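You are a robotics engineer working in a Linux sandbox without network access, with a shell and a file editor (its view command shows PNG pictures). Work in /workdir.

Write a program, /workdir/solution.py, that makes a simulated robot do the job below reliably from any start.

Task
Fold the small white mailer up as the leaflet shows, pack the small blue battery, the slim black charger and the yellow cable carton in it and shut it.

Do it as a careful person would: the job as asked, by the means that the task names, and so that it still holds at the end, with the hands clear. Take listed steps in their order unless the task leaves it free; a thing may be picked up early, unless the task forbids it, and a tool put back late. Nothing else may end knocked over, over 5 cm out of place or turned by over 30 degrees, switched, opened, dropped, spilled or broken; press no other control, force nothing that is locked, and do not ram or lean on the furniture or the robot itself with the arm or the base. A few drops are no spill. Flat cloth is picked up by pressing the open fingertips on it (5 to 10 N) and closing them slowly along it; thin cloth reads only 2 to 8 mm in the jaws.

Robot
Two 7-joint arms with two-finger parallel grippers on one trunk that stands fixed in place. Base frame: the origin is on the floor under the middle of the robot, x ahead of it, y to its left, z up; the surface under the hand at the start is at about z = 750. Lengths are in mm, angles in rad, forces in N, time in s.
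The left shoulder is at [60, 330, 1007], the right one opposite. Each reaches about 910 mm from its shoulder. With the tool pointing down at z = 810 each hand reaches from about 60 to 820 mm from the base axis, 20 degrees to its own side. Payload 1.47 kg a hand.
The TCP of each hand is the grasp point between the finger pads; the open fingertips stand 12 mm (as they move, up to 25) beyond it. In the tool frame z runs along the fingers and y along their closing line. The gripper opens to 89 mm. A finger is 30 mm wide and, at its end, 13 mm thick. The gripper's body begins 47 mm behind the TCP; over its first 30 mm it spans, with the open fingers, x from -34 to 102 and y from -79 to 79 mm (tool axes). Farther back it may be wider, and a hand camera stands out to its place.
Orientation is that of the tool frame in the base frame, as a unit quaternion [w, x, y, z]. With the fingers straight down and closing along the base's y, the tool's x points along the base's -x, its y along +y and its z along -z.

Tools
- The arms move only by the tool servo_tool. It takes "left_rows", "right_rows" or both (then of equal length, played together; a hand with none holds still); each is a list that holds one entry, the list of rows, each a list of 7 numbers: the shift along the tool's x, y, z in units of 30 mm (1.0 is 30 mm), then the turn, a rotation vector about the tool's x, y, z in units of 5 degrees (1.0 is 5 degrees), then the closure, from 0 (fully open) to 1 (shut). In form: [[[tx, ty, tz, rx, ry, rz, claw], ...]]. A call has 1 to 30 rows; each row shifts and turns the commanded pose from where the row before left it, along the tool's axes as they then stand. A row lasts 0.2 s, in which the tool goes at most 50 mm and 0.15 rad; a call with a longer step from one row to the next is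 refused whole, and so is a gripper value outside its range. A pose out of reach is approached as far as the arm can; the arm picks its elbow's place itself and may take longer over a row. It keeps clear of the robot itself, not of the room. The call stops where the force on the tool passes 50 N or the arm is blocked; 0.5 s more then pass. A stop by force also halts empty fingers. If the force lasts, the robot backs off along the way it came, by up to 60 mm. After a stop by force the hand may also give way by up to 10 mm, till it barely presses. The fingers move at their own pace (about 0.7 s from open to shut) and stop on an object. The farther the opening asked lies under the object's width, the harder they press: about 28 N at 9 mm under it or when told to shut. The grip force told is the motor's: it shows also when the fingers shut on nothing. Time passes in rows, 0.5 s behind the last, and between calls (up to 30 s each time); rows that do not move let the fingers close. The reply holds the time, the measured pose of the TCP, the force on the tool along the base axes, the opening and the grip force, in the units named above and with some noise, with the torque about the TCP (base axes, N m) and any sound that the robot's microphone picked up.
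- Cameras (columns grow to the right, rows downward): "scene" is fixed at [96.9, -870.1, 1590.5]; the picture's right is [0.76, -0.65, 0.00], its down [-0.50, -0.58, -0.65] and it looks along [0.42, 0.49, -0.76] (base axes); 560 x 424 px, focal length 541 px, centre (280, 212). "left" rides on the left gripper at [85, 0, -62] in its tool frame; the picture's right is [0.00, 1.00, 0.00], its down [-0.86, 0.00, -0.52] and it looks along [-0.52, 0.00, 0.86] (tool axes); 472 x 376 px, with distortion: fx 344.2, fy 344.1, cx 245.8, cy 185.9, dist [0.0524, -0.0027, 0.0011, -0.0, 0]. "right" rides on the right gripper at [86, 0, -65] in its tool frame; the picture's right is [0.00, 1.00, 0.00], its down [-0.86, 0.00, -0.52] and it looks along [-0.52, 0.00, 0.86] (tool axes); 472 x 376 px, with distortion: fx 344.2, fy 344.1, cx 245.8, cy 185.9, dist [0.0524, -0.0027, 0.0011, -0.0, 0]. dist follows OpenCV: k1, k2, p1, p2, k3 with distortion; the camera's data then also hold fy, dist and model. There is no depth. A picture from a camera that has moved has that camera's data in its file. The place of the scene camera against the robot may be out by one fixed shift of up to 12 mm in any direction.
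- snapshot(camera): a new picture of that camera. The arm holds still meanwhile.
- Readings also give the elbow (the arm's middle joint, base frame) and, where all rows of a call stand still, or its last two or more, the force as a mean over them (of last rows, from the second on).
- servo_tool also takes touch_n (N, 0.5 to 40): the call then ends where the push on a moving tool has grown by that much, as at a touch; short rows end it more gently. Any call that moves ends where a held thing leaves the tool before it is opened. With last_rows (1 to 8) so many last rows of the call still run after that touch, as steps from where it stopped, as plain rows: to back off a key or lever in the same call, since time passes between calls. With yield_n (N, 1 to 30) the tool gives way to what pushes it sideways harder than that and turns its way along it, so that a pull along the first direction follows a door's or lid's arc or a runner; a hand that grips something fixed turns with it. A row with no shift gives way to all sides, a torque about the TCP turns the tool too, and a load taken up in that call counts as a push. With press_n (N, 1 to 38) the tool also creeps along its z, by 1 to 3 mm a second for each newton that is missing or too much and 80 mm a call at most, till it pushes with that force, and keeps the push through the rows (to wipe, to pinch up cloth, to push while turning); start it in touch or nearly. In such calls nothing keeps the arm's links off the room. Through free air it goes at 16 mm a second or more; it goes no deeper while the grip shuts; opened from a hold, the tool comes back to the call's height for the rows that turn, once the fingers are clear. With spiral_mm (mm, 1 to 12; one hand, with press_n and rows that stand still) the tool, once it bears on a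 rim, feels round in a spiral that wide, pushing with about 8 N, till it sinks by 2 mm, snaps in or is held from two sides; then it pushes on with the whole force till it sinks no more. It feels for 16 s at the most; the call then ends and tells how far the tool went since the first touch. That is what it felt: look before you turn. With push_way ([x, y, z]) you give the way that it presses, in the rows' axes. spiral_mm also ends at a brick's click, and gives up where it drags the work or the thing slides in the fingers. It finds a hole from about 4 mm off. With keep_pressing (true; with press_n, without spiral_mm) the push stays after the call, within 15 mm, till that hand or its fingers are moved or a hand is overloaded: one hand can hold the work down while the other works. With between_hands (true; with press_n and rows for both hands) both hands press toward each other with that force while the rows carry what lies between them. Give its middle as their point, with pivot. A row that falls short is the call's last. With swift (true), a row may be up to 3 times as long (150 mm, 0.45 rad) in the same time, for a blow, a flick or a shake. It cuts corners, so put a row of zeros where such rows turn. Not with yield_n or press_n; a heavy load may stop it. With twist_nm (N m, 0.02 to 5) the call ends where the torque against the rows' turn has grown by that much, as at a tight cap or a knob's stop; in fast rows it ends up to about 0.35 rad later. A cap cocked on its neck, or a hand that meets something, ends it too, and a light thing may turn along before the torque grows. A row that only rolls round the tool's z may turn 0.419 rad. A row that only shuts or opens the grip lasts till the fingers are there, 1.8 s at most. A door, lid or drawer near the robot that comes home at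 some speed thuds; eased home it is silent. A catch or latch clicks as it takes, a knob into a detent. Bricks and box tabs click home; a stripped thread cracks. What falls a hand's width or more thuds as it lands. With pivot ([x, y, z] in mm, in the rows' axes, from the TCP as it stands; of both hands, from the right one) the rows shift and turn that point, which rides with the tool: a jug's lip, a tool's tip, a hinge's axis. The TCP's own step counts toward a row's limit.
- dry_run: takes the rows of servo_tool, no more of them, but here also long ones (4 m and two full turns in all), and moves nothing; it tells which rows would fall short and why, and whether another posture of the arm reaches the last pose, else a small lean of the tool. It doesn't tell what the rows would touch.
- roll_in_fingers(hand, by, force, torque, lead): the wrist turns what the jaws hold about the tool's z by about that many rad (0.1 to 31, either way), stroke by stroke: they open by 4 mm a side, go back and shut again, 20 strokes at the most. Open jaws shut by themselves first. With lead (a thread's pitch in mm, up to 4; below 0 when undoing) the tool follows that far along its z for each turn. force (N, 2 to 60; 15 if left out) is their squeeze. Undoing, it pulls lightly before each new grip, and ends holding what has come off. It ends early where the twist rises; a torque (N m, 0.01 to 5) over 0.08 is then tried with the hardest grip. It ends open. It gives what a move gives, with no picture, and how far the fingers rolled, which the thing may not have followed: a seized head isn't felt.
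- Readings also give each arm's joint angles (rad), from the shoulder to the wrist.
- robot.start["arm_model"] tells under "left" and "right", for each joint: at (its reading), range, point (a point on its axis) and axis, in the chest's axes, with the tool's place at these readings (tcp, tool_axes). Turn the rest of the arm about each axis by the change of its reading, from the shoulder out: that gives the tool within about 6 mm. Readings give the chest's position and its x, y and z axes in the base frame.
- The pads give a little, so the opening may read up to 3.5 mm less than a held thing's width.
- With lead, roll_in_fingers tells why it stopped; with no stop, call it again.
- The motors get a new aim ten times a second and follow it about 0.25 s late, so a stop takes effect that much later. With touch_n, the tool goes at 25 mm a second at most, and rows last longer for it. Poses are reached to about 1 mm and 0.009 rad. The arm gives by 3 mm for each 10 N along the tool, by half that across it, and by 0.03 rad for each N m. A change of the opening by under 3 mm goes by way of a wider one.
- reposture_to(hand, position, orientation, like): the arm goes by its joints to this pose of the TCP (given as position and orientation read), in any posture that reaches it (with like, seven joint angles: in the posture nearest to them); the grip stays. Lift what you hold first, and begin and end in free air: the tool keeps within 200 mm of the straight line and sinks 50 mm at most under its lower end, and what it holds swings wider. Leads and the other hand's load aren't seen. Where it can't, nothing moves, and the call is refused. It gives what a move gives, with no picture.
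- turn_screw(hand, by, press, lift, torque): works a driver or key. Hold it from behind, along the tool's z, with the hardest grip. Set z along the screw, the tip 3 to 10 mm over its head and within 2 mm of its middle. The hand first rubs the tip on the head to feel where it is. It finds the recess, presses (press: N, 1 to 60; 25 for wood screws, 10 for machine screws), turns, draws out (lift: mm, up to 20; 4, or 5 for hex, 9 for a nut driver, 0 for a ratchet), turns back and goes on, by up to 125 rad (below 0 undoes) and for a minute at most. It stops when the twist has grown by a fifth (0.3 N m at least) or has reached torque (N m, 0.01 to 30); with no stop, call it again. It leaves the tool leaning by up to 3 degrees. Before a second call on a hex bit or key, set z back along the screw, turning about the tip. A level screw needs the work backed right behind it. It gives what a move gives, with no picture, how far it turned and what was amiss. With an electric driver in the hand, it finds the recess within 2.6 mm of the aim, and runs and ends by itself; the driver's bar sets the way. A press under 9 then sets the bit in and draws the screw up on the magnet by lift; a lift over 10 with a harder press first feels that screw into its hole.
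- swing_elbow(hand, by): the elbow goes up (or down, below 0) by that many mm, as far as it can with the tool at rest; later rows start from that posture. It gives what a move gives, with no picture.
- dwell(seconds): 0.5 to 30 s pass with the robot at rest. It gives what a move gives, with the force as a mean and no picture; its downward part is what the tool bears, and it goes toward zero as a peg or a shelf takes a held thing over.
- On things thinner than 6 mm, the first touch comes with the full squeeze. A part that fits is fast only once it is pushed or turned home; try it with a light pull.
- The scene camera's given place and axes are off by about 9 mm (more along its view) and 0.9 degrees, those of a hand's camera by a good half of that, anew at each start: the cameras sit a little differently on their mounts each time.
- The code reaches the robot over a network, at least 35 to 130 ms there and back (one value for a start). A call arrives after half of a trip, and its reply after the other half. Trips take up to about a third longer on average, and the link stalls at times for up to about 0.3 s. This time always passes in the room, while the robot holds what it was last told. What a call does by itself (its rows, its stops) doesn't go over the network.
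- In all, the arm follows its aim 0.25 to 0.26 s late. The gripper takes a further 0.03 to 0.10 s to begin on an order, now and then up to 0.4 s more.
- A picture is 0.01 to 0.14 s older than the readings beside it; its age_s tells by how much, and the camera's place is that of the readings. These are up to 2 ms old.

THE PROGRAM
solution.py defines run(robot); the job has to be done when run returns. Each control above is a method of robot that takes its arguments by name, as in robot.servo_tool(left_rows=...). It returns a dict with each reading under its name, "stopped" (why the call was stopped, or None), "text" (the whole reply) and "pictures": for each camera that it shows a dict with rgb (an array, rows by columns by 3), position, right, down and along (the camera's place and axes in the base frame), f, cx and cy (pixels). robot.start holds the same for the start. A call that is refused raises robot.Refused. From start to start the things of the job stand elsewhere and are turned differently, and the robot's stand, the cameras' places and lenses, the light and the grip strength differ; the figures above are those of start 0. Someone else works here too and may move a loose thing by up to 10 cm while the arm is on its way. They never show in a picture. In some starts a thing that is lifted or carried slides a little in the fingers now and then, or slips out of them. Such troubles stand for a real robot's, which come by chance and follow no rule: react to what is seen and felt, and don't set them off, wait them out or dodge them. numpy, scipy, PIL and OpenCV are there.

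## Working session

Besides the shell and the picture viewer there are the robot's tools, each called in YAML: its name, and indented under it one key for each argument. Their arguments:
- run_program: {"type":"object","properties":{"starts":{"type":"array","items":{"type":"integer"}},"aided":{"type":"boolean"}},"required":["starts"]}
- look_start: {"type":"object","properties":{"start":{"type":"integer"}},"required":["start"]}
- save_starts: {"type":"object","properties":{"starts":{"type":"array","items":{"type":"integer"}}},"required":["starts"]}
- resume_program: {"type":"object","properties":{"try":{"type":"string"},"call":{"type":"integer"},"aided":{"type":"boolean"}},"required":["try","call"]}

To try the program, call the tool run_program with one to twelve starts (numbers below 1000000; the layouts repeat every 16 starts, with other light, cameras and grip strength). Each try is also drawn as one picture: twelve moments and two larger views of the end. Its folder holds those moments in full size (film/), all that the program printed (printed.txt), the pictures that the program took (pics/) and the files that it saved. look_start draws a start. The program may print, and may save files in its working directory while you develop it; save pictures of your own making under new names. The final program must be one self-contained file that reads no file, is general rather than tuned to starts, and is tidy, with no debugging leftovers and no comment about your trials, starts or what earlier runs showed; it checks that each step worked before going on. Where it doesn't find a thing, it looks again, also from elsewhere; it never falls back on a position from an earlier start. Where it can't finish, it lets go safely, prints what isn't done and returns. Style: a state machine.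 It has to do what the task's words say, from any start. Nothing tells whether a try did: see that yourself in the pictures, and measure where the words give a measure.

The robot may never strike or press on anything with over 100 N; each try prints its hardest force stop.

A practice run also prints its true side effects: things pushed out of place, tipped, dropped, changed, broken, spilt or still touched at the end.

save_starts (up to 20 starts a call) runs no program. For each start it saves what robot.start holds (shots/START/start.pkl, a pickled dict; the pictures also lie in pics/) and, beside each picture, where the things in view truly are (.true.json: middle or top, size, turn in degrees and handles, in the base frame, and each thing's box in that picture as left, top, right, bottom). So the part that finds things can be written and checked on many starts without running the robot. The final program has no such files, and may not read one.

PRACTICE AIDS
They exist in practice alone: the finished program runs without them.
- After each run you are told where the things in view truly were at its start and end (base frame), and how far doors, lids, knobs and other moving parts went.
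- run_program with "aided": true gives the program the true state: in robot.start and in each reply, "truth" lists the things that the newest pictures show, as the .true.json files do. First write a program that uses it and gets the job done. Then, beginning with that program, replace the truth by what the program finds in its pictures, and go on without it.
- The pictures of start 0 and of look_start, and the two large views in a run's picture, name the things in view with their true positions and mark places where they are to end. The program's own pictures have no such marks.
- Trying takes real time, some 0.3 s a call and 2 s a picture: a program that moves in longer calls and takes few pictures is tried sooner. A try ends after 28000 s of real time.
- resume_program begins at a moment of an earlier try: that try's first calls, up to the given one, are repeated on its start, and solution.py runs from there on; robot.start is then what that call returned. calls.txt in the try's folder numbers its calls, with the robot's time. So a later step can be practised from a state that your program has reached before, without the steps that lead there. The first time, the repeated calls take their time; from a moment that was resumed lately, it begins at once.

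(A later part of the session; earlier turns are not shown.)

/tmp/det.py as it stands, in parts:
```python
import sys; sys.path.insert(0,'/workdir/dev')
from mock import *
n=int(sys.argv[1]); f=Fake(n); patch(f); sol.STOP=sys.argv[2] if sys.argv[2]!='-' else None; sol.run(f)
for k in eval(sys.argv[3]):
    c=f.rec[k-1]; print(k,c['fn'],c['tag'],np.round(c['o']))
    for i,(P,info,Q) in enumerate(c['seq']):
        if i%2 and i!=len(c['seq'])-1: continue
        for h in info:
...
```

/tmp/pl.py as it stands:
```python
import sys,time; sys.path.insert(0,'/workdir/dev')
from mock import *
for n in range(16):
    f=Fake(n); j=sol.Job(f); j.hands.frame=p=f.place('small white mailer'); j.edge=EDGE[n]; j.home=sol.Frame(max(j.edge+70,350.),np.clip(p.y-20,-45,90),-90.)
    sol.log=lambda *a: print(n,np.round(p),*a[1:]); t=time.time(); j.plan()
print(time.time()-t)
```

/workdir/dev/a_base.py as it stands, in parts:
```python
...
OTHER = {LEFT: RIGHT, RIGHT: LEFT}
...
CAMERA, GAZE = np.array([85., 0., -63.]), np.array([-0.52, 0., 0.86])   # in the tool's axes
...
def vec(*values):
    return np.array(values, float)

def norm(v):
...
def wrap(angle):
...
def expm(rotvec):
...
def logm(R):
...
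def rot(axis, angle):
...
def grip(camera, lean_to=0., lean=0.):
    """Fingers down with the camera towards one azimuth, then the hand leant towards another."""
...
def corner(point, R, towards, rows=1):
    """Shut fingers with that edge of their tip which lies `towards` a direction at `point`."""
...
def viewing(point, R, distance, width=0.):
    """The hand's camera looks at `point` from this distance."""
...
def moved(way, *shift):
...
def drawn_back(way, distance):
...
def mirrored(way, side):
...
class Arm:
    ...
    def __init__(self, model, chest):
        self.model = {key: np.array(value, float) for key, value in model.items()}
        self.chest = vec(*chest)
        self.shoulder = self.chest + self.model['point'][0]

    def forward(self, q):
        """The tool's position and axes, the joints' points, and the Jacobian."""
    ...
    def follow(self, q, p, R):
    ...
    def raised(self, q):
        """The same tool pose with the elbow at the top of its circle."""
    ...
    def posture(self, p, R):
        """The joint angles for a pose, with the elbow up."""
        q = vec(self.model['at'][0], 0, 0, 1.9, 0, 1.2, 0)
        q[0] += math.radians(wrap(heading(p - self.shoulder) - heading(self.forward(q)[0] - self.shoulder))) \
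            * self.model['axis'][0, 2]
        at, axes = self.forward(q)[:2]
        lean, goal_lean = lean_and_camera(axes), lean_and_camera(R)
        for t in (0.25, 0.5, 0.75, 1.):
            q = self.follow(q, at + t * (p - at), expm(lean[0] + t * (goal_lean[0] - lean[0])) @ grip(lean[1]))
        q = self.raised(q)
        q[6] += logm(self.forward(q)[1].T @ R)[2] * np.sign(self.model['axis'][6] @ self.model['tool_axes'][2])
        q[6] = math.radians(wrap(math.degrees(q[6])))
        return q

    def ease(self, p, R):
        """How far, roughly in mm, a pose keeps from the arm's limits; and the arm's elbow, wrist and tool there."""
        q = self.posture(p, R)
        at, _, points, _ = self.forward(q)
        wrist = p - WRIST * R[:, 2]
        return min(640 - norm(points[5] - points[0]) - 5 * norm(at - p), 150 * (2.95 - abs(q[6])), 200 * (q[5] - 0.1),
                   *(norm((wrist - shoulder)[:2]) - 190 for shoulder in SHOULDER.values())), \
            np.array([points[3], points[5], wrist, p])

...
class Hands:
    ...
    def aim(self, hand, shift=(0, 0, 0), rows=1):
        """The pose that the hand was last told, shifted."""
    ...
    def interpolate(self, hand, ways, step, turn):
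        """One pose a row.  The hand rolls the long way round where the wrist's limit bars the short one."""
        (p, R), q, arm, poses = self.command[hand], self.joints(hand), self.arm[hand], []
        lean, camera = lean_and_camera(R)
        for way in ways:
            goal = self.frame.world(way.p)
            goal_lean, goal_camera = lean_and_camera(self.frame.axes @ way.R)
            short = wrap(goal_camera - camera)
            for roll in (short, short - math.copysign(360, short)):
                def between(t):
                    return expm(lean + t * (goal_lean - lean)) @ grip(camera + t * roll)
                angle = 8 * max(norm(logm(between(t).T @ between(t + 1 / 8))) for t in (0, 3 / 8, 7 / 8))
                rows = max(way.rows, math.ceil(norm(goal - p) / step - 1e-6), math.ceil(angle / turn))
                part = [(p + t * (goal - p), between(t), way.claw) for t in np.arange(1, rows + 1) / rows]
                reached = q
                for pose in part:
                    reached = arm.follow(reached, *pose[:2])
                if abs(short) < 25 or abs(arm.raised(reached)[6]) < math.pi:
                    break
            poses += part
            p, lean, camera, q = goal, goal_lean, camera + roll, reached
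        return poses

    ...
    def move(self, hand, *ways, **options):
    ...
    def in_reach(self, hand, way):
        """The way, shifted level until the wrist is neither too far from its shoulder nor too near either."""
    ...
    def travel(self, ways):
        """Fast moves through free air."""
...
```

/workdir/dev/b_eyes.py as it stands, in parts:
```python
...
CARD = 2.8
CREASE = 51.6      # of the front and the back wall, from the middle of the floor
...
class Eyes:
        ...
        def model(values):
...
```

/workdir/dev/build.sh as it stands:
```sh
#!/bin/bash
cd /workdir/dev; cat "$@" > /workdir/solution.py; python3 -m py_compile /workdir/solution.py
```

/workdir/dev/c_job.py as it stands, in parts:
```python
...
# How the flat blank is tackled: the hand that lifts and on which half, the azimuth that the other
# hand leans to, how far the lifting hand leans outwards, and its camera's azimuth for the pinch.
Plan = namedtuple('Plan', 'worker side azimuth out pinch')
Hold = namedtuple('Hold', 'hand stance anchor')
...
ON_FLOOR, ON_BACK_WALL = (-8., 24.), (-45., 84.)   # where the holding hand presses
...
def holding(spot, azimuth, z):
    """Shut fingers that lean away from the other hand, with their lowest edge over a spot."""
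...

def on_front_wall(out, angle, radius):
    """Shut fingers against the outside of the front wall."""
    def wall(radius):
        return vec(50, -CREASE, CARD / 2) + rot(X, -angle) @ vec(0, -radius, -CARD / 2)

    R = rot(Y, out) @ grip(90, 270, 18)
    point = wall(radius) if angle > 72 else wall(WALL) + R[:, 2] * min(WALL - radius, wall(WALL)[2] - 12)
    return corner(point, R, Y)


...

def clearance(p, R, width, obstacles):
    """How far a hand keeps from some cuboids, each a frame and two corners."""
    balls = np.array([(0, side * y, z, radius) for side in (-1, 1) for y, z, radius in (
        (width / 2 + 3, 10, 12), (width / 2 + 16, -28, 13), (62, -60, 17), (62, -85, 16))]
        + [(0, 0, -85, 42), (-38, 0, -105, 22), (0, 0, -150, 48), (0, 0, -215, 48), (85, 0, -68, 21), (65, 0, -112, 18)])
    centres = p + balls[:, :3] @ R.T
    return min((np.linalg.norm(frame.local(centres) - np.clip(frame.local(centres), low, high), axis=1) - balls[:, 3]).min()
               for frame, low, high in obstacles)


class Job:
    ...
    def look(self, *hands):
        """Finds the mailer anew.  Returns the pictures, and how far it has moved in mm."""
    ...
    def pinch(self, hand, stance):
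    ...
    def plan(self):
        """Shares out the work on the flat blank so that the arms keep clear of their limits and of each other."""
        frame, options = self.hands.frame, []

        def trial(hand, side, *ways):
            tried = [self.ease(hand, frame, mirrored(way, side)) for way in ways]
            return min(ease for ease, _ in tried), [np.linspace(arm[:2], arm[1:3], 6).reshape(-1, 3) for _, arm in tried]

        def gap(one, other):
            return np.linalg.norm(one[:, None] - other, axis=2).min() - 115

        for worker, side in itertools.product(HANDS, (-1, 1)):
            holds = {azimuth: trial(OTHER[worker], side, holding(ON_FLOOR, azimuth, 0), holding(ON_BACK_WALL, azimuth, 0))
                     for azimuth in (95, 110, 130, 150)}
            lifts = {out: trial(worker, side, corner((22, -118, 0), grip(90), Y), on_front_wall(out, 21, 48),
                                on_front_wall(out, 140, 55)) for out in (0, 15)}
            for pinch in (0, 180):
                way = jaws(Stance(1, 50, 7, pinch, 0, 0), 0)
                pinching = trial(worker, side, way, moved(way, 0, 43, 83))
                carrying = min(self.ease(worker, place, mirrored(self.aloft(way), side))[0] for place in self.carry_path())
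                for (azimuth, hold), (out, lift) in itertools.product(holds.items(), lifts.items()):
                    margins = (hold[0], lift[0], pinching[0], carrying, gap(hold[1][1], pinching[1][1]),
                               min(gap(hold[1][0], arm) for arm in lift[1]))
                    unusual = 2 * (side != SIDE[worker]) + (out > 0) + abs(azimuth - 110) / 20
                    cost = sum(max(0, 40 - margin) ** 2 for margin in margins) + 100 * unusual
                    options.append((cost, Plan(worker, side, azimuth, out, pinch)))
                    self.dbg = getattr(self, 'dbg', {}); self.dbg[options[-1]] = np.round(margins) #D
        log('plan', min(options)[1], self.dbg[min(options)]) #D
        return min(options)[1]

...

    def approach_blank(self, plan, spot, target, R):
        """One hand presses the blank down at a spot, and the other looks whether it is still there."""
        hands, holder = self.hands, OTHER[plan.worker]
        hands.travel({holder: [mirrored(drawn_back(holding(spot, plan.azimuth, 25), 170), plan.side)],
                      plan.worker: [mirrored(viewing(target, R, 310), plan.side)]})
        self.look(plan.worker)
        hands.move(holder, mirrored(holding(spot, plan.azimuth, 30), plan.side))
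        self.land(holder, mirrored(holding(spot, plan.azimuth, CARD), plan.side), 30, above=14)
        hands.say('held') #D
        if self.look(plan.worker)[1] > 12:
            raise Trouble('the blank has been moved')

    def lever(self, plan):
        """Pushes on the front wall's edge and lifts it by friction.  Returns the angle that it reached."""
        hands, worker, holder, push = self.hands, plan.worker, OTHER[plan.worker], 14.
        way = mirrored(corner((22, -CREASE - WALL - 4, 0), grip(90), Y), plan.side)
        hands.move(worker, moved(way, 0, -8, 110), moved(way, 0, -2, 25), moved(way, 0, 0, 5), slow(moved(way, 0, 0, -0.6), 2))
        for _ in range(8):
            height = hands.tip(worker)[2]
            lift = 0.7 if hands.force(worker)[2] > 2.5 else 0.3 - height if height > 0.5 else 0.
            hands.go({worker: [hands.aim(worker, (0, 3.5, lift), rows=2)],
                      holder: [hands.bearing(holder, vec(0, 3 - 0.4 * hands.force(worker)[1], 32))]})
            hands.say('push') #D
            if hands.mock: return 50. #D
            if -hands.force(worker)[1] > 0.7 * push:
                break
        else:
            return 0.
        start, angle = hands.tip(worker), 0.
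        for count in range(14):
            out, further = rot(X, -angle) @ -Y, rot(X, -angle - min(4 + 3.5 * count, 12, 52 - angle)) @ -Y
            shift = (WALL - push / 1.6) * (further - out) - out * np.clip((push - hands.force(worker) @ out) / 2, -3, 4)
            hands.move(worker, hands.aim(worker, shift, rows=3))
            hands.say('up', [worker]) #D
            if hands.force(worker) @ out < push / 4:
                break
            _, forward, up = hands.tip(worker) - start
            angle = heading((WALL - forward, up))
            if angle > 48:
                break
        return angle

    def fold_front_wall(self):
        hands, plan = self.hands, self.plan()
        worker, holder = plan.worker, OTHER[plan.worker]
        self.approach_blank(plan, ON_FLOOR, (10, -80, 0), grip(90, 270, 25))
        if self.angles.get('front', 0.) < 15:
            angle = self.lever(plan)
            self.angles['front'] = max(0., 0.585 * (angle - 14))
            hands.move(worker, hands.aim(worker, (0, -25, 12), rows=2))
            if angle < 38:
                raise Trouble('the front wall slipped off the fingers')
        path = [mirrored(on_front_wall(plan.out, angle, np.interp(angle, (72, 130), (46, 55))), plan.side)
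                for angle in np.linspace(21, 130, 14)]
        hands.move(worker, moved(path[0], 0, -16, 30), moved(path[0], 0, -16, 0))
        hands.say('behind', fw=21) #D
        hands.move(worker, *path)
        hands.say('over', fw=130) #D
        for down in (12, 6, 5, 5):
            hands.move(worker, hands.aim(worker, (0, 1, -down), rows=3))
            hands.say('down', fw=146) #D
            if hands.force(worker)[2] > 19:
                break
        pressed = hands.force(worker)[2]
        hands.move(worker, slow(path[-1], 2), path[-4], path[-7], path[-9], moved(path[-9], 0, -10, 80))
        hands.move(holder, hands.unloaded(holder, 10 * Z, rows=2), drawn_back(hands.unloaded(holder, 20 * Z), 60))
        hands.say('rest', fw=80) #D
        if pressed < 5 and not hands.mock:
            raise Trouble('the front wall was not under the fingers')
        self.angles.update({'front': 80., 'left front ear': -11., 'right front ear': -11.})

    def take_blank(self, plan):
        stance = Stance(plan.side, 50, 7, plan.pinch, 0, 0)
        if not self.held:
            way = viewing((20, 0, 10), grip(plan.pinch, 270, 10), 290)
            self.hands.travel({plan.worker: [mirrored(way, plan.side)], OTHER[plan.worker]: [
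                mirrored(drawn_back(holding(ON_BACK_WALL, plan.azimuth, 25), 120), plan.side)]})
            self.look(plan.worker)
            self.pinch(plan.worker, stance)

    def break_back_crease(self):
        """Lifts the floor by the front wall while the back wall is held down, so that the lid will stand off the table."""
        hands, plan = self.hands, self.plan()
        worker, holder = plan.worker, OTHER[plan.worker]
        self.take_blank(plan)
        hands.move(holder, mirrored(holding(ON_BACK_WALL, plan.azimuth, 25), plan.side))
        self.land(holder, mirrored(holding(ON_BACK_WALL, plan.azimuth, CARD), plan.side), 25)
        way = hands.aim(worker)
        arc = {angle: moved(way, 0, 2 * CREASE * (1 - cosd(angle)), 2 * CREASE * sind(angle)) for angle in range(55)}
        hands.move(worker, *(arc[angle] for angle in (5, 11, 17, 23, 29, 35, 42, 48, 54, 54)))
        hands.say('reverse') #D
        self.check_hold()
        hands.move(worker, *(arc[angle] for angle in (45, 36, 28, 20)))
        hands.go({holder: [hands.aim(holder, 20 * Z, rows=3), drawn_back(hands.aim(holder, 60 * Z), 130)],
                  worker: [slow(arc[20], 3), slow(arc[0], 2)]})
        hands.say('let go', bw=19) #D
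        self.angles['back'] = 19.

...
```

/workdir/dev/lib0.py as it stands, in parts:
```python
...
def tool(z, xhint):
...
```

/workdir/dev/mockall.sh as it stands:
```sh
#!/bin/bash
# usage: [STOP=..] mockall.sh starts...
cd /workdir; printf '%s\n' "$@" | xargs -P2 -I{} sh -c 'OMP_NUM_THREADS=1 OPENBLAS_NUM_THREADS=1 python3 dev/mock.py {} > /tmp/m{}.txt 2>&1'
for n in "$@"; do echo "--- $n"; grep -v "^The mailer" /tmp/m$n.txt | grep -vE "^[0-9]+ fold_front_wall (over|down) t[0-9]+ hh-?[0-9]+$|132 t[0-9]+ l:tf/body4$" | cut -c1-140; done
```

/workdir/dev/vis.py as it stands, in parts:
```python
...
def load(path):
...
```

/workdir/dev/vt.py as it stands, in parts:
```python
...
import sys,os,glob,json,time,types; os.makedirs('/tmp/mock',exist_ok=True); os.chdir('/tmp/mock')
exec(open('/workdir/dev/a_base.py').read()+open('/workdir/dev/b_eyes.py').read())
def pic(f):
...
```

```bash
cd /workdir && python3 - <<'E'
s=open('dev/c_job.py').read()
def rep(a,b,n=1):
    global s
    assert s.count(a)==n,(a,s.count(a)); s=s.replace(a,b)
rep("""# hand leans to, how far the lifting hand leans outwards, and its camera's azimuth for the pinch.
Plan = namedtuple('Plan', 'worker side azimuth out pinch')""","""# hand leans to, the lifting hand's camera azimuth and lean forwards and outwards, and its camera's
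# azimuth for the pinch.
Plan = namedtuple('Plan', 'worker side azimuth lift pinch')
LIFTS = (90, 18, 0), (90, 18, 15), (270, 18, 0), (270, 6, 0), (270, 6, 15)""")
rep("def on_front_wall(out, angle, radius):","def on_front_wall(lift, angle, radius):")
rep("vec(50, -CREASE, CARD / 2) + rot(X, -angle)","vec(np.interp(angle, (21, 90), (24, 50)), -CREASE, CARD / 2) + rot(X, -angle)")
rep("    R = rot(Y, out) @ grip(90, 270, 18)\n","    camera, forwards, outwards = lift\n    R = rot(Y, outwards) @ grip(camera, 270, forwards)\n")
rep("""            return min(ease for ease, _ in tried), [np.linspace(arm[:2], arm[1:3], 6).reshape(-1, 3) for _, arm in tried]

        def gap(one, other):
            return np.linalg.norm(one[:, None] - other, axis=2).min() - 115
""","""            return min(ease for ease, _ in tried), [arm for _, arm in tried]
""")
rep("""            lifts = {out: trial(worker, side, corner((22, -118, 0), grip(90), Y), on_front_wall(out, 21, 48),
                                on_front_wall(out, 140, 55)) for out in (0, 15)}""","""            lifts = {lift: trial(worker, side, corner((22, -118, 0), grip(lift[0]), Y), on_front_wall(lift, 21, 48),
                                 on_front_wall(lift, 140, 55)) for lift in LIFTS}""")
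rep("(out, lift) in itertools.product(holds.items(), lifts.items())","(lift, lifting) in itertools.product(holds.items(), lifts.items())")
rep("(hold[0], lift[0], pinching[0]","(hold[0], lifting[0], pinching[0]")
rep("for arm in lift[1]))","for arm in lifting[1]))")
rep("(out > 0) + abs","LIFTS.index(lift) + abs")
rep("""                    cost = sum(max(0, 40 - margin) ** 2 for margin in margins) + 100 * unusual
                    options.append((cost, Plan(worker, side, azimuth, out, pinch)))""","""                    options.append((tightness(*margins) + 100 * unusual, Plan(worker, side, azimuth, lift, pinch)))""")
rep("def clearance(","""def gap(one, other):
    \"\"\"The free space between two arms, each given by its elbow, its last two joints and its tool.\"\"\"
    one, other = (np.linspace(arm[:2], arm[1:3], 6).reshape(-1, 3) for arm in (one, other))
    return np.linalg.norm(one[:, None] - other, axis=2).min() - 115


def tightness(*margins):
    return sum(max(0, 40 - margin) ** 2 for margin in margins)


def clearance(""")
a=s.index("    def approach_blank"); b=s.index("        self.look(plan.worker)\n        hands.move(holder, mirrored(holding(spot")
s=s[:a]+'''    def over_blank(self, plan, spot, target, camera):
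        """Takes one hand over the spot that it is to hold, and the other to where it sees the target best."""
        hands, holder, frame = self.hands, OTHER[plan.worker], self.hands.frame
        hold = mirrored(holding(spot, plan.azimuth, 25), plan.side)
        above = hands.in_reach(holder, drawn_back(hold, 110))
        arms = [self.ease(holder, frame, way)[1] for way in (hold, above)]

        def cost(way):
            ease, arm = self.ease(plan.worker, frame, way)
            return tightness(ease, *(gap(arm, other) - 20 for other in arms)) + 5000 * (1 + (way.R @ GAZE)[2])

        views = [hands.in_reach(plan.worker, mirrored(viewing(target, grip(camera, *lean), 300), plan.side))
                 for lean in [(0, 0)] + [(azimuth, 20) for azimuth in range(camera + 90, camera + 271, 45)]]
        hands.travel({holder: [above], plan.worker: [min(views, key=cost)]})

    def approach_blank(self, plan, spot, target):
        """One hand presses the blank down at a spot, and the other looks whether it is still there."""
        hands, holder = self.hands, OTHER[plan.worker]
        self.over_blank(plan, spot, target, plan.lift[0])
'''+s[b:]
rep("(10, -80, 0), grip(90, 270, 25))","(10, -70, 0))")
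rep("grip(90), Y), plan.side)","grip(plan.lift[0]), Y), plan.side)")
rep("on_front_wall(plan.out, angle","on_front_wall(plan.lift, angle")
rep("moved(path[0], 0, -16, 30), moved(path[0], 0, -16, 0)","moved(path[0], 0, -12, 30), moved(path[0], 0, -12, 0)")
rep("""            way = viewing((20, 0, 10), grip(plan.pinch, 270, 10), 290)
            self.hands.travel({plan.worker: [mirrored(way, plan.side)], OTHER[plan.worker]: [
                mirrored(drawn_back(holding(ON_BACK_WALL, plan.azimuth, 25), 120), plan.side)]})
""","""            self.over_blank(plan, ON_BACK_WALL, (20, -10, 10), plan.pinch)
""")
rep("drawn_back(hands.aim(holder, 60 * Z), 130)]","hands.in_reach(holder, drawn_back(hands.aim(holder, 60 * Z), 100))]")
open('dev/c_job.py','w').write(s)
s=open('dev/a_base.py').read()
rep("200 * (q[5] - 0.1),\n","200 * (q[5] - 0.15),\n                   300 * (2.93 - q[3]), ")
rep("),                    *(norm","), *(norm")
rep("if abs(short) < 25 or abs(arm.raised(reached)[6]) < math.pi:","if abs(arm.raised(reached)[6]) < math.pi + 0.4 * (abs(short) < 25):")
open('dev/a_base.py','w').write(s)
E
dev/build.sh a_base.py b_eyes.py c_job.py; python3 /tmp/pl.py; STOP="fold the right ears" dev/mockall.sh $(seq 0 15)
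```

```text
0 [ 433.  -15. -122.] Plan(worker='right', side=1, azimuth=150, lift=(90, 18, 0), pinch=180) [77. 77. 77. 27. 61. 20.]
1 [592. -20. 159.] Plan(worker='left', side=1, azimuth=110, lift=(90, 18, 0), pinch=180) [ 94. 111. 119.  14. 116. 131.]
2 [ 385.   43. -105.] Plan(worker='right', side=1, azimuth=110, lift=(90, 18, 0), pinch=180) [131.  74.  77.  66.  47.  47.]
3 [473. -58. -69.] Plan(worker='left', side=-1, azimuth=150, lift=(90, 18, 0), pinch=180) [93. 90. 96. 70. 61. 24.]
4 [515. 186. 159.] Plan(worker='left', side=1, azimuth=110, lift=(90, 18, 0), pinch=180) [ 70.  88.  78.  -3. 137. 130.]
5 [436.  34. -84.] Plan(worker='left', side=-1, azimuth=110, lift=(90, 18, 0), pinch=180) [71. 40. 72. 54. 80. 67.]
6 [571.  96. -50.] Plan(worker='right', side=1, azimuth=110, lift=(90, 18, 15), pinch=180) [112.  37.  48.  51. 116. 109.]
7 [ 342.  128. -119.] Plan(worker='right', side=1, azimuth=150, lift=(270, 6, 15), pinch=180) [143.  29.  93.  44.  24.  24.]
8 [484.  35. -89.] Plan(worker='right', side=1, azimuth=110, lift=(90, 18, 0), pinch=180) [72. 40. 93. 59. 75. 63.]
9 [613. 115.   3.] Plan(worker='right', side=-1, azimuth=110, lift=(90, 18, 0), pinch=0) [ 88.  94.  41.  15.  84. 110.]
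10 [ 409.   86. -121.] Plan(worker='right', side=1, azimuth=150, lift=(90, 18, 0), pinch=180) [141.  36.  93.  72.  30.  16.]
11 [580. -80. -83.] Plan(worker='left', side=-1, azimuth=150, lift=(90, 18, 0), pinch=180) [29. 70. 85. 64. 86. 34.]
12 [432.  64. -77.] Plan(worker='left', side=-1, azimuth=110, lift=(90, 18, 0), pinch=180) [42. 45. 68. 31. 76. 57.]
13 [457. -38. 162.] Plan(worker='left', side=1, azimuth=110, lift=(90, 18, 0), pinch=0) [ 65.  87.  28. -19.  99. 119.]
14 [480. -29. -63.] Plan(worker='left', side=-1, azimuth=150, lift=(90, 18, 0), pinch=180) [64. 91. 93. 70. 58. 15.]
15 [478.  22. -81.] Plan(worker='left', side=-1, azimuth=110, lift=(90, 18, 0), pinch=180) [31. 48. 82. 55. 74. 50.]
1.9242985248565674
--- 0
calls 55 t 102 swings 1
--- 1
calls 61 t 108 swings 0
--- 2
calls 55 t 104 swings 2
1 views_from  t2 EY439
10 lever  t22 AA109
--- 3
calls 54 t 101 swings 1
10 lever  t22 AA92
12 fold_front_wall  t24 AA125
19 fold_front_wall  t35 AA107
20 fold_front_wall rest t37 AA108
--- 4
calls 62 t 119 swings 1
--- 5
calls 55 t 104 swings 3
--- 6
calls 55 t 103 swings 0
1 views_from  t2 EY430
--- 7
calls 56 t 108 swings 1
11 lever  t28 AA100
--- 8
calls 55 t 101 swings 0
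--- 9
calls 62 t 124 swings 2
1 views_from  t7 rj7=175 REACH36 LIM{'r6', 'r3'} EY504
2 views_from  t10 rj7=175 LIM{'r1', 'r3'}
3 views_from  t18 LIM{'r1'}
4 views_from  t20 LIM{'r1'}
5 over_blank  t28 LIM{'r1'}
11 lever  t36 LIM{'r1'}
12 lever push t37 LIM{'r1'}
13 fold_front_wall  t38 LIM{'r1'}
14 fold_front_wall behind t39 LIM{'r1'}
15 fold_front_wall over t43 hh12 LIM{'r1'}
16 fold_front_wall down t44 hh6 LIM{'r1'}
17 fold_front_wall down t45 hh3 LIM{'r1'}
18 fold_front_wall down t46 hh-0 LIM{'r1'}
19 fold_front_wall down t48 hh-3 LIM{'r1'}
20 fold_front_wall  t50 LIM{'r1'}
22 over_blank  t54 LIM{'r1'}
23 pinch  t56 LIM{'r1'}
24 pinch  t57 LIM{'r1'}
25 pinch pinched t60 LIM{'r1'}
31 break_back_crease reverse t68 LIM{'r1'}
32 break_back_crease  t69 LIM{'r1'}
33 break_back_crease let go t71 LIM{'r1'}
35 carry lifted t75 LIM{'r1'}
36 carry  t77 LIM{'r1'}
37 carry  t78 LIM{'r1'}
38 carry  t79 LIM{'r1'}
39 carry  t81 LIM{'r1'}
40 carry  t82 LIM{'r1'}
46 fold_back_wall  t97 LIM{'r1'}
47 fold_back_wall  t98 LIM{'r1'}
48 fold_back_wall  t99 LIM{'r1'}
49 land  t100 LIM{'r1'}
50 land  t102 LIM{'r1'}
51 land  t103 LIM{'r1'}
52 land  t104 LIM{'r1'}
62 fold_back_wall rest t124 LIM{'r1'}
--- 10
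calls 55 t 101 swings 0
10 lever  t21 AA95
19 fold_front_wall  t35 AA117
20 fold_front_wall rest t37 AA117
--- 11
calls 54 t 101 swings 1
10 lever  t22 AA117
--- 12
calls 55 t 103 swings 2
--- 13
calls 63 t 126 swings 3
1 views_from  t7 rj7=175 REACH13 LIM{'r6', 'r1'}
2 views_from  t10 rj7=175 LIM{'r1'}
3 views_from  t18 LIM{'r1'}
4 views_from  t20 LIM{'r1'}
5 over_blank  t28 LIM{'r1'}
6 approach_blank  t29 LIM{'r1'}
7 land  t30 LIM{'r1'}
8 land  t32 LIM{'r1'}
9 land  t33 LIM{'r1'}
10 land held t34 LIM{'r1'}
12 lever push t38 LIM{'r1'}
21 fold_front_wall rest t52 LIM{'r1'}
22 over_blank  t55 LIM{'r1'}
26 break_back_crease  t62 LIM{'r1'}
27 land  t62 LIM{'r1'}
28 land  t64 LIM{'r1'}
29 land  t65 LIM{'r1'}
30 land  t66 LIM{'r1'}
33 break_back_crease let go t72 LIM{'r1'}
34 carry  t74 LIM{'r1'}
36 carry  t76 lj7=-175
47 fold_back_wall  t98 LIM{'r1'}
48 fold_back_wall  t99 LIM{'r1'}
49 fold_back_wall  t102 LIM{'r1'}
50 land  t103 LIM{'r1'}
51 land  t104 LIM{'r1'}
52 land  t105 LIM{'r1'}
53 land  t106 LIM{'r1'}
63 fold_back_wall rest t126 LIM{'r1'}
--- 14
calls 54 t 101 swings 1
10 lever  t22 AA85
11 lever push t23 AA117
12 fold_front_wall  t24 AA116
13 fold_front_wall behind t25 AA122
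14 fold_front_wall over t29 AA123
19 fold_front_wall  t36 AA98
20 fold_front_wall rest t37 AA98
--- 15
calls 56 t 105 swings 2
```

```bash
cd /workdir && python3 - <<'E'
s=open('dev/c_job.py').read()
def rep(a,b,n=1):
    global s
    assert s.count(a)==n,(a,s.count(a)); s=s.replace(a,b)
rep("moved(way, 0, -8, 110), moved(way, 0, -2, 25), moved(way, 0, 0, 5)","moved(way, 0, -4, 45), moved(way, 0, 0, 18), moved(way, 0, 0, 5)")
rep("moved(path[-9], 0, -10, 80)","moved(path[-9], 0, -10, 42)")
open('dev/c_job.py','w').write(s)
s=open('dev/a_base.py').read()
a=s.index("            short = wrap(goal_camera - camera)"); b=s.index("            poses += part")
s=s[:a]+'''            roll = wrap(goal_camera - camera)
            for attempt in range(2):
                def between(t):
                    return expm(lean + t * (goal_lean - lean)) @ grip(camera + t * roll)
                angle = 8 * max(norm(logm(between(t).T @ between(t + 1 / 8))) for t in (0, 3 / 8, 7 / 8))
                rows = max(way.rows, math.ceil(norm(goal - p) / step - 1e-6), math.ceil(angle / turn))
                part = [(p + t * (goal - p), between(t), way.claw) for t in np.arange(1, rows + 1) / rows]
                reached = q
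                for pose in part:
                    reached = arm.follow(reached, *pose[:2])
                wrist = arm.raised(reached)[6] if abs(roll) > 25 or abs(reached[6]) > 3 else 0.
                if attempt or abs(wrist) < math.pi + 0.4 * (abs(roll) < 25):
                    break
                roll -= math.copysign(360, wrist) * arm.roll_sense
'''+s[b:]
rep("""        self.shoulder = self.chest + self.model['point'][0]
""","""        self.shoulder = self.chest + self.model['point'][0]
        self.roll_sense = -np.sign(self.model['axis'][6] @ self.model['tool_axes'][2])   # of the last joint, seen from above
""")
rep("q[6] += logm(self.forward(q)[1].T @ R)[2] * np.sign(self.model['axis'][6] @ self.model['tool_axes'][2])","q[6] -= logm(self.forward(q)[1].T @ R)[2] * self.roll_sense")
open('dev/a_base.py','w').write(s)
E
dev/build.sh a_base.py b_eyes.py c_job.py; python3 - <<'E'
import pickle,numpy as np
for n in range(16):
    s=pickle.load(open(f'shots/{n}/start.pkl','rb')); print(n,*[(np.round(s[h+'_position']).tolist(),round(np.degrees(s[h+'_joint angles'][6]))) for h in ('left','right')])
E
STOP="fold the front wall" dev/mockall.sh 2 4 6 9 13;  python3 /tmp/det.py 9 "fold the front wall" "[1,2]" left
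```

```text
0 ([452.0, 100.0, 993.0], -150) ([413.0, -208.0, 1090.0], -140)
1 ([381.0, 90.0, 1065.0], -140) ([401.0, -231.0, 1054.0], -139)
2 ([485.0, 225.0, 1001.0], -145) ([433.0, -164.0, 1030.0], -140)
3 ([386.0, 64.0, 1066.0], -141) ([415.0, -204.0, 1079.0], -139)
4 ([417.0, 334.0, 1016.0], 153) ([452.0, -97.0, 993.0], -150)
5 ([492.0, 207.0, 983.0], -146) ([426.0, -180.0, 1032.0], -140)
6 ([455.0, 218.0, 991.0], -146) ([440.0, -145.0, 1054.0], -142)
7 ([475.0, 261.0, 984.0], -157) ([452.0, -99.0, 1015.0], -150)
8 ([442.0, 136.0, 1050.0], -150) ([425.0, -184.0, 1076.0], -140)
9 ([382.0, 262.0, 1093.0], -134) ([483.0, -626.0, 1012.0], 143)
10 ([421.0, 192.0, 1080.0], -155) ([416.0, -202.0, 1082.0], -139)
11 ([455.0, 85.0, 1025.0], -148) ([376.0, -270.0, 1077.0], -139)
12 ([414.0, 208.0, 1057.0], -156) ([424.0, -185.0, 1006.0], -139)
13 ([493.0, 118.0, 1002.0], -154) ([477.0, -338.0, 1051.0], 163)
14 ([386.0, 64.0, 1059.0], -141) ([385.0, -257.0, 1093.0], -139)
15 ([443.0, 135.0, 1054.0], -149) ([503.0, -266.0, 1019.0], -162)
--- 2
calls 3 t 10 swings 0
1 views_from  t2 EY439
--- 4
calls 4 t 19 swings 0
--- 6
calls 3 t 10 swings 0
1 views_from  t2 EY430
--- 9
calls 4 t 19 swings 0
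1 views_from  t7 EY504
--- 13
calls 4 t 19 swings 0
1 views_from  [613. 115. 750.]
   0 l [ 377.  229. 1110.] cam 180 lean 3 to 0 [  87.  -43.  -44.  115.  -26.  100. -132.] e0 [  88.  504. 1247.]
   2 l [ 367.  163. 1145.] cam 180 lean 9 to 0 [  96.  -30.  -50.  102.  -16.  104. -131.] e0 [ 112.  443. 1277.]
   4 l [ 363.  130. 1162.] cam 180 lean 12 to 0 [ 101.  -22.  -55.   94.   -9.  107. -132.] e0 [ 118.  404. 1289.]
   6 l [ 363.  130. 1162.] cam 180 lean 12 to 0 [ 101.  -22.  -55.   94.   -9.  107. -132.] e0 [ 118.  404. 1289.]
   8 l [ 363.  130. 1162.] cam 180 lean 12 to 0 [ 101.  -22.  -55.   94.   -9.  107. -132.] e0 [ 118.  404. 1289.]
   10 l [ 363.  130. 1162.] cam 180 lean 12 to 0 [ 101.  -22.  -55.   94.   -9.  107. -132.] e0 [ 118.  404. 1289.]
   12 l [ 363.  130. 1162.] cam 180 lean 12 to 0 [ 101.  -22.  -55.   94.   -9.  107. -132.] e0 [ 118.  404. 1289.]
   14 l [ 363.  130. 1162.] cam 180 lean 12 to 0 [ 101.  -22.  -55.   94.   -9.  107. -132.] e0 [ 118.  404. 1289.]
   16 l [ 363.  130. 1162.] cam 180 lean 12 to 0 [ 101.  -22.  -55.   94.   -9.  107. -132.] e0 [ 118.  404. 1289.]
   18 l [ 363.  130. 1162.] cam 180 lean 12 to 0 [ 101.  -22.  -55.   94.   -9.  107. -132.] e0 [ 118.  404. 1289.]
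   20 l [ 363.  130. 1162.] cam 180 lean 12 to 0 [ 101.  -22.  -55.   94.   -9.  107. -132.] e0 [ 118.  404. 1289.]
   22 l [ 363.  130. 1162.] cam 180 lean 12 to 0 [ 101.  -22.  -55.   94.   -9.  107. -132.] e0 [ 118.  404. 1289.]
   24 l [ 363.  130. 1162.] cam 180 lean 12 to 0 [ 101.  -22.  -55.   94.   -9.  107. -132.] e0 [ 118.  404. 1289.]
   26 l [ 363.  130. 1162.] cam 180 lean 12 to 0 [ 101.  -22.  -55.   94.   -9.  107. -132.] e0 [ 118.  404. 1289.]
   28 l [ 363.  130. 1162.] cam 180 lean 12 to 0 [ 101.  -22.  -55.   94.   -9.  107. -132.] e0 [ 118.  404. 1289.]
   29 l [ 363.  130. 1162.] cam 180 lean 12 to 0 [ 101.  -22.  -55.   94.   -9.  107. -132.] e0 [ 118.  404. 1289.]
2 views_from  [613. 115. 750.]
   0 l [ 363.  130. 1162.] cam 180 lean 12 to 0 [ 101.  -22.  -55.   94.   -9.  107. -132.] e0 [ 118.  404. 1289.]
   2 l [ 363.  130. 1162.] cam 180 lean 12 to 0 [ 101.  -22.  -55.   94.   -9.  107. -132.] e0 [ 118.  404. 1289.]
   4 l [ 363.  130. 1162.] cam 180 lean 12 to 0 [ 101.  -22.  -55.   94.   -9.  107. -132.] e0 [ 118.  404. 1289.]
   6 l [ 363.  130. 1162.] cam 180 lean 12 to 0 [ 101.  -22.  -55.   94.   -9.  107. -132.] e0 [ 118.  404. 1289.]
   8 l [ 363.  130. 1162.] cam 180 lean 12 to 0 [ 101.  -22.  -55.   94.   -9.  107. -132.] e0 [ 118.  404. 1289.]
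   10 l [ 363.  130. 1162.] cam 180 lean 12 to 0 [ 101.  -22.  -55.   94.   -9.  107. -132.] e0 [ 118.  404. 1289.]
   12 l [ 363.  130. 1162.] cam 180 lean 12 to 0 [ 101.  -22.  -55.   94.   -9.  107. -132.] e0 [ 118.  404. 1289.]
   14 l [ 363.  130. 1162.] cam 180 lean 12 to 0 [ 101.  -22.  -55.   94.   -9.  107. -132.] e0 [ 118.  404. 1289.]
```

```bash
cd /workdir && time dev/mockall.sh 7 14
```

```text
--- 7
calls 237 t 508 swings 8
11 lever  t28 AA120
65 swing_in behind t127 LIM{'r1'}
66 swing_in round t131 LIM{'r1', 'r3'}
67 swing_in ear t133 LIM{'r1', 'r3'}
68 fold_ears  t135 LIM{'r1', 'r3'}
69 swing_in behind t136 LIM{'r1'}
70 swing_in round t140 rj7=-175 LIM{'r1'}
71 swing_in ear t142 LIM{'r1', 'r3'}
73 hold  t151 LIM{'r1', 'r3'}
75 pinch  t156 LIM{'r1', 'r3'}
76 pinch  t157 LIM{'r1'}
77 pinch pinched t160 LIM{'r1'}
78 hold  t161 LIM{'r1'}
79 hold  t162 LIM{'r1'}
89 hold  t184 LIM{'r1'}
90 hold  t185 LIM{'r1'}
94 raise_side aloft t193 LIM{'r1'}
96 raise_side lifted t196 LIM{'r1'}
97 raise_side  t197 LIM{'r1'}
108 release released t220 LIM{'r1'}
109 hold  t227 LIM{'r1', 'r3'}
110 hold  t229 LIM{'r1', 'r3'}
116 hold held t240 LIM{'r1', 'r3'}
117 raise_side aloft t243 LIM{'r1', 'r3'}
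118 raise_side  t244 LIM{'r1', 'r3'}
119 raise_side lifted t246 LIM{'r1', 'r3'}
121 raise_side raised t249 LIM{'r1', 'r3'}
122 roll_over turned t253 LIM{'r1', 'r3'}
123 roll_over opened t256 LIM{'r1', 'r3'}
124 roll_over over t258 LIM{'r1', 'r3'}
125 roll_over low t260 LIM{'r1', 'r3'}
126 roll_over squeezed t262 LIM{'r1', 'r3'}
127 roll_over  t264 LIM{'r1', 'r3'}
128 seat_tab  t265 LIM{'r1', 'r3'}
129 seat_tab press t266 LIM{'r1', 'r3'}
130 seat_tab  t268 LIM{'r1', 'r3'}
132 seek_things  t272 LIM{'r1', 'r3'}
133 views_from  t278 LIM{'r1', 'r3'}
134 views_from  t279 LIM{'r1', 'r3'}
135 seek_things  t281 LIM{'r1', 'r3'}
136 seek_things  t284 LIM{'r1', 'r3'}
138 drag_clear  t291 LIM{'r1', 'r3'}
139 land  t292 LIM{'r1', 'r3'}
140 land  t294 LIM{'r1', 'r3'}
141 land  t295 LIM{'r1', 'r3'}
142 land  t296 LIM{'r1', 'r3'}
143 drag_clear dragged t298 LIM{'r1', 'r3'}
144 drag_clear  t300 LIM{'r1', 'r3'}
145 pick  t306 LIM{'r1', 'r3'}
146 pick  t307 LIM{'r1'}
147 pick  t309 LIM{'r1'}
148 pick gripped t310 LIM{'r1'}
149 pick  t313 LIM{'r1'}
150 look_inside  t315 LIM{'r1'}
151 put  t317 LIM{'r1'}
152 put down t321 LIM{'r1'}
153 put  t327 LIM{'r1'}
154 look_inside  t328 LIM{'r1'}
156 drag_clear  t332 LIM{'r1'}
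157 land  t334 LIM{'r1'}
158 land  t336 LIM{'r1'}
159 land  t337 LIM{'r1'}
160 land  t338 LIM{'r1'}
161 drag_clear dragged t339 LIM{'r1'}
162 drag_clear  t342 LIM{'r1'}
163 pick  t343 LIM{'r1'}
164 pick  t344 LIM{'r1'}
165 pick  t346 LIM{'r1'}
166 pick gripped t348 LIM{'r1'}
167 pick  t350 LIM{'r1'}
168 look_inside  t353 LIM{'r1'}
169 put  t355 LIM{'r1'}
170 put down t359 LIM{'r1'}
171 put  t365 LIM{'r1'}
172 look_inside  t366 LIM{'r1'}
173 pack  t368 LIM{'r1'}
186 hold  t408 lj7=-175 LIM{'r1'}
187 pinch  t410 LIM{'r1'}
199 hold  t433 LIM{'r1'}
205 hold held t442 LIM{'r1'}
206 fold_wing  t444 LIM{'r1', 'r3'}
207 swing_in behind t445 LIM{'r1', 'r3'}
208 swing_in round t449 LIM{'r1', 'r3'}
209 swing_in wing t451 LIM{'r1', 'r3'}
210 fold_wing  t453 LIM{'r1', 'r3'}
213 hold held t456 LIM{'r1'}
214 lean_on_wall  t458 LIM{'r1', 'r3'}
215 lean_on_wall  t460 LIM{'r1', 'r3'}
216 lean_on_wall  t461 LIM{'r1', 'r3'}
217 lean_on_wall leaning t462 LIM{'r1', 'r3'}
236 shut_lid free t506 LIM{'r1', 'r3'}
237 shut_lid end t508 LIM{'r1', 'r3'}
--- 14
calls 238 t 498 swings 16
10 lever  t22 AA94
11 lever push t23 AA117
12 fold_front_wall  t24 AA116
13 fold_front_wall behind t25 AA122
14 fold_front_wall over t29 AA123
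19 fold_front_wall  t35 AA109
20 fold_front_wall rest t37 AA111
62 fold_ears  t120 rj7=-175
72 hold  t143 LIM{'l3'}
73 hold  t144 EY430
74 hold  t152 LIM{'l3'}
75 hold  t152 LIM{'l3'}
81 hold held t164 LIM{'l3'}
92 hold held t187 LIM{'l3'}
93 fold_side  t189 LIM{'l3'}
94 fold_side stood t192 LIM{'l3'}
95 raise_side aloft t194 LIM{'l1'}
99 raise_side raised t200 LIM{'l3'}
100 roll_over turned t204 LIM{'l3'}
101 roll_over opened t207 LIM{'l3'}
102 roll_over over t209 LIM{'l3'}
103 roll_over low t211 LIM{'l3'}
104 roll_over squeezed t213 LIM{'l3'}
105 roll_over  t215 LIM{'l3'}
106 seat_tab  t216 LIM{'l3'}
107 seat_tab press t217 LIM{'l3'}
108 seat_tab  t219 LIM{'l3'}
110 hold  t227 LIM{'l3'}
111 hold  t231 LIM{'l1', 'l3'}
112 hold  t235 LIM{'l1', 'l3'}
113 pinch  t238 LIM{'l3'}
114 pinch  t239 LIM{'l3'}
115 pinch pinched t242 LIM{'l3'}
116 hold  t243 LIM{'l3'}
117 hold  t244 LIM{'l3'}
119 raise_side aloft t247 LIM{'l3'}
121 raise_side lifted t250 LIM{'l3'}
122 raise_side  t251 LIM{'l3'}
133 release released t274 LIM{'l3'}
134 seek_things  t276 LIM{'l3'}
135 views_from  t282 LIM{'l3'}
138 seek_things  t288 LIM{'l3'}
139 pack  t289 LIM{'l3'}
157 pack  t326 LIM{'l3'}
176 pick  t370 LIM{'l3'}
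177 pick  t371 LIM{'l3'}
178 pick  t373 LIM{'l3'}
179 pick gripped t374 LIM{'l3'}
180 pick  t377 LIM{'l3'}
181 look_inside  t381 LIM{'l3'}
182 put  t383 LIM{'l3'}
183 put down t386 LIM{'l3'}
184 put  t390 LIM{'l3'}
185 look_inside  t391 LIM{'l3'}
186 hold  t395 LIM{'l1', 'l3'}
192 hold held t404 LIM{'l1', 'l3'}
193 fold_wing  t407 LIM{'l1', 'l3'}
194 swing_in behind t408 LIM{'l3'}
195 swing_in round t412 LIM{'l3'}
196 swing_in wing t414 LIM{'l1', 'l3'}
197 fold_wing  t416 LIM{'l1', 'l3'}
199 hold  t420 LIM{'l1', 'l3'}
200 pinch  t422 LIM{'l1', 'l3'}
201 pinch  t423 LIM{'l1', 'l3'}
202 pinch pinched t426 LIM{'l1', 'l3'}
203 hold  t427 LIM{'l1', 'l3'}
204 hold  t428 LIM{'l1', 'l3'}
211 hold  t441 LIM{'l1', 'l3'}
212 hold  t442 LIM{'l1', 'l3'}
216 lean_on_wall  t450 LIM{'r3'}
217 lean_on_wall  t451 LIM{'r3'}
218 lean_on_wall leaning t452 LIM{'r3'}
219 release released t454 LIM{'l1', 'l3'}
220 fold_flap  t461 LIM{'l1', 'l3'}
221 fold_flap  t462 LIM{'l1', 'l3'}
222 fold_flap pinched t464 LIM{'l1', 'l3'}
223 fold_flap flap t469 LIM{'l1', 'l3'}
224 fold_flap let go t472 LIM{'l1', 'l3'}
225 shut_lid above t477 LIM{'l1', 'l3'}
226 shut_lid under t480 LIM{'l3'}
227 shut_lid steered t483 LIM{'l3'}
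228 shut_lid on top t486 LIM{'l3'}
229 shut_lid lid 78 t487 LIM{'l3'}
230 shut_lid lid 84 t488 LIM{'l3'}
231 shut_lid lid 88 t489 LIM{'l3'}
232 shut_lid lid 92 t490 LIM{'l3'}
233 shut_lid lid 95 t491 LIM{'l3'}
234 shut_lid lid 98 t492 LIM{'l3'}
235 shut_lid lid 101 t493 LIM{'l3'}
236 shut_lid  t495 LIM{'l3'}
237 shut_lid free t496 LIM{'r3'}
238 shut_lid end t498 LIM{'l3', 'r3'}
real	1m15.944s
user	2m29.338s
sys	0m0.254s
```

```bash
cd /workdir && (python3 /tmp/det.py 7 "fold the left ears" "[55,56,61,62,63,64,65,66]" right | awk 'NR%2==0 || /^[0-9]/' > /tmp/o1; grep -n swing /tmp/mock/log.txt >> /tmp/o1; python3 /tmp/det.py 14 "fold the left side" "[55,56,70,71,72]" left | awk 'NR%2==0 || /^[0-9]/' >> /tmp/o1;  grep -n -B1 swing /tmp/mock/log.txt | cut -c1-60 >> /tmp/o1); cat /tmp/o1
```

```text
55 fold_back_wall  [350.  90. 750.]
56 fold_back_wall rest [350.  90. 750.]
   2 r [350. -91. 825.] cam -90 lean 25 to -90 [ 36.  -7.  -2. 155.  51.  26.  79.] e0 [  73. -323. 1304.]
61 hold  [350.  90. 750.]
62 hold  [350.  90. 750.]
63 hold held [350.  90. 750.]
   2 r [346. -23. 960.] cam 85 lean 35 to -90 [ 65. -24. -26. 149.  30.  34. -69.] e0 [  48. -411. 1293.]
64 fold_ears  [350.  90. 750.]
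   0 r [342. -38. 942.] cam 90 lean 40 to -84 [ 70. -25. -36. 152.  38.  35. -85.] e0 [  60. -423. 1290.]
   4 r [328. -96. 870.] cam 110 lean 65 to -70 [ 105.  -20.  -97.  150.   54.   58. -142.] e0 [ 138. -419. 1280.]
   7 r [265. -81. 786.] cam 110 lean 65 to -70 [ 123.  -35. -113.  158.   58.   38. -156.] e0 [ 202. -458. 1235.]
65 swing_in behind [350.  90. 750.]
   0 r [268. -47. 786.] cam 110 lean 65 to -70 [ 188.  -15. -168.  153.   84.   63. -166.] e0 [ 184. -301. 1276.]
66 swing_in round [350.  90. 750.]
   0 r [295. -47. 786.] cam 110 lean 65 to -70 [ 188.  -18. -169.  148.   81.   63. -164.] e0 [ 197. -302. 1270.]
   4 r [322. -46. 786.] cam 110 lean 65 to -70 [ 187.  -21. -170.  144.   78.   64. -162.] e0 [ 209. -302. 1263.]
   8 r [335. -21. 786.] cam 93 lean 65 to -80 [ 189.  -19. -167.  146.   93.   59. -157.] e0 [ 202. -295. 1267.]
   12 r [320.  -1. 786.] cam 73 lean 65 to -93 [ 193.  -16. -162.  153.  117.   55. -156.] e0 [ 181. -287. 1276.]
   16 r [314.   5. 786.] cam 73 lean 65 to -93 [ 193.  -15. -162.  153.  119.   55. -157.] e0 [ 179. -285. 1276.]
2:   swing left [  64.  342. 1304.]
44:   swing right [ 180. -312. 1279.]
55 hold  [350. -45. 750.]
   0 l [ 420.   55. 1024.] cam -20 lean 0 to 67 [-38. -16.  69. 112.  15.  74.   5.] e0 [  43.  254. 1295.]
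   4 l [321. 116. 964.] cam -27 lean 0 to 67 [-16. -40.  47. 140.  29.  72. -14.] e0 [ -82.  248. 1256.]
   8 l [326. 121. 964.] cam -56 lean 0 to 67 [-11. -35.  42. 141.  25.  69. -40.] e0 [ -69.  270. 1268.]
   12 l [330. 125. 964.] cam -85 lean 0 to 67 [ -5. -32.  37. 141.  20.  67. -66.] e0 [ -57.  289. 1278.]
   16 l [343.  80. 961.] cam -85 lean 28 to 90 [  4. -30.  24. 148.  46.  55. -85.] e0 [ -46.  316. 1285.]
   20 l [346.  68. 960.] cam -85 lean 35 to 90 [  6. -28.  21. 150.  54.  53. -92.] e0 [ -37.  322. 1288.]
   24 l [346.  68. 960.] cam -85 lean 35 to 90 [  6. -28.  21. 150.  54.  53. -92.] e0 [ -37.  322. 1288.]
   28 l [346.  68. 960.] cam -85 lean 35 to 90 [  6. -28.  21. 150.  54.  53. -92.] e0 [ -37.  322. 1288.]
56 pinch  [350. -45. 750.]
   0 l [334.  54. 943.] cam -86 lean 28 to -268 [  7. -28.  28. 150.  50.  49. -84.] e0 [ -39.  317. 1288.]
   4 l [286.  -5. 873.] cam -90 lean 5 to -180 [ -9. -15.  66. 141.  14.  43. -43.] e0 [  11.  274. 1295.]
70 release released [350. -45. 750.]
   2 l [292.  -5. 805.] cam -90 lean 5 to -180 [-14.  11.  69. 143. -28.  33. -12.] e0 [ 146.  301. 1291.]
   6 l [286.  -5. 804.] cam -90 lean 5 to -180 [-14.  11.  70. 144. -27.  33. -12.] e0 [ 143.  300. 1291.]
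71 hold  [350. -45. 750.]
   2 l [294.  34. 931.] cam -89 lean 5 to -225 [-99.  22. 152. 143. -14.  51. -26.] e0 [  74.  398. 1297.]
72 hold  [350. -45. 750.]
   0 l [303.  73. 939.] cam -87 lean 8 to -252 [-126.   27.  171.  149.   -0.   50.  -41.] e0 [  16.  403. 1292.]
27-== fold the back wall cpu 4
28:   swing right [ -44. -320. 1286.]
--
41-[59] pinched t=113 l(-40 -54 30)F(0 0 0)w2.8 
42:   swing right [ -98. -349. 1259.]
--
54-[72] released t=138 l(-40 -62 99)F(0 0 0)w42.0 
55:   swing left [  84.  321. 1304.]
56:   swing left [  36.  371. 1301.]
57-   ELBOW [  -4.  430. 1280.]
58:   swing left [ -29.  397. 1283.]
59:   swing right [ -80. -381. 1265.]
--
61-[84] pinched t=159 r(50 -52 8)F(0 0 0)w2.8 
62:   swing left [ -57.  388. 1275.]
```

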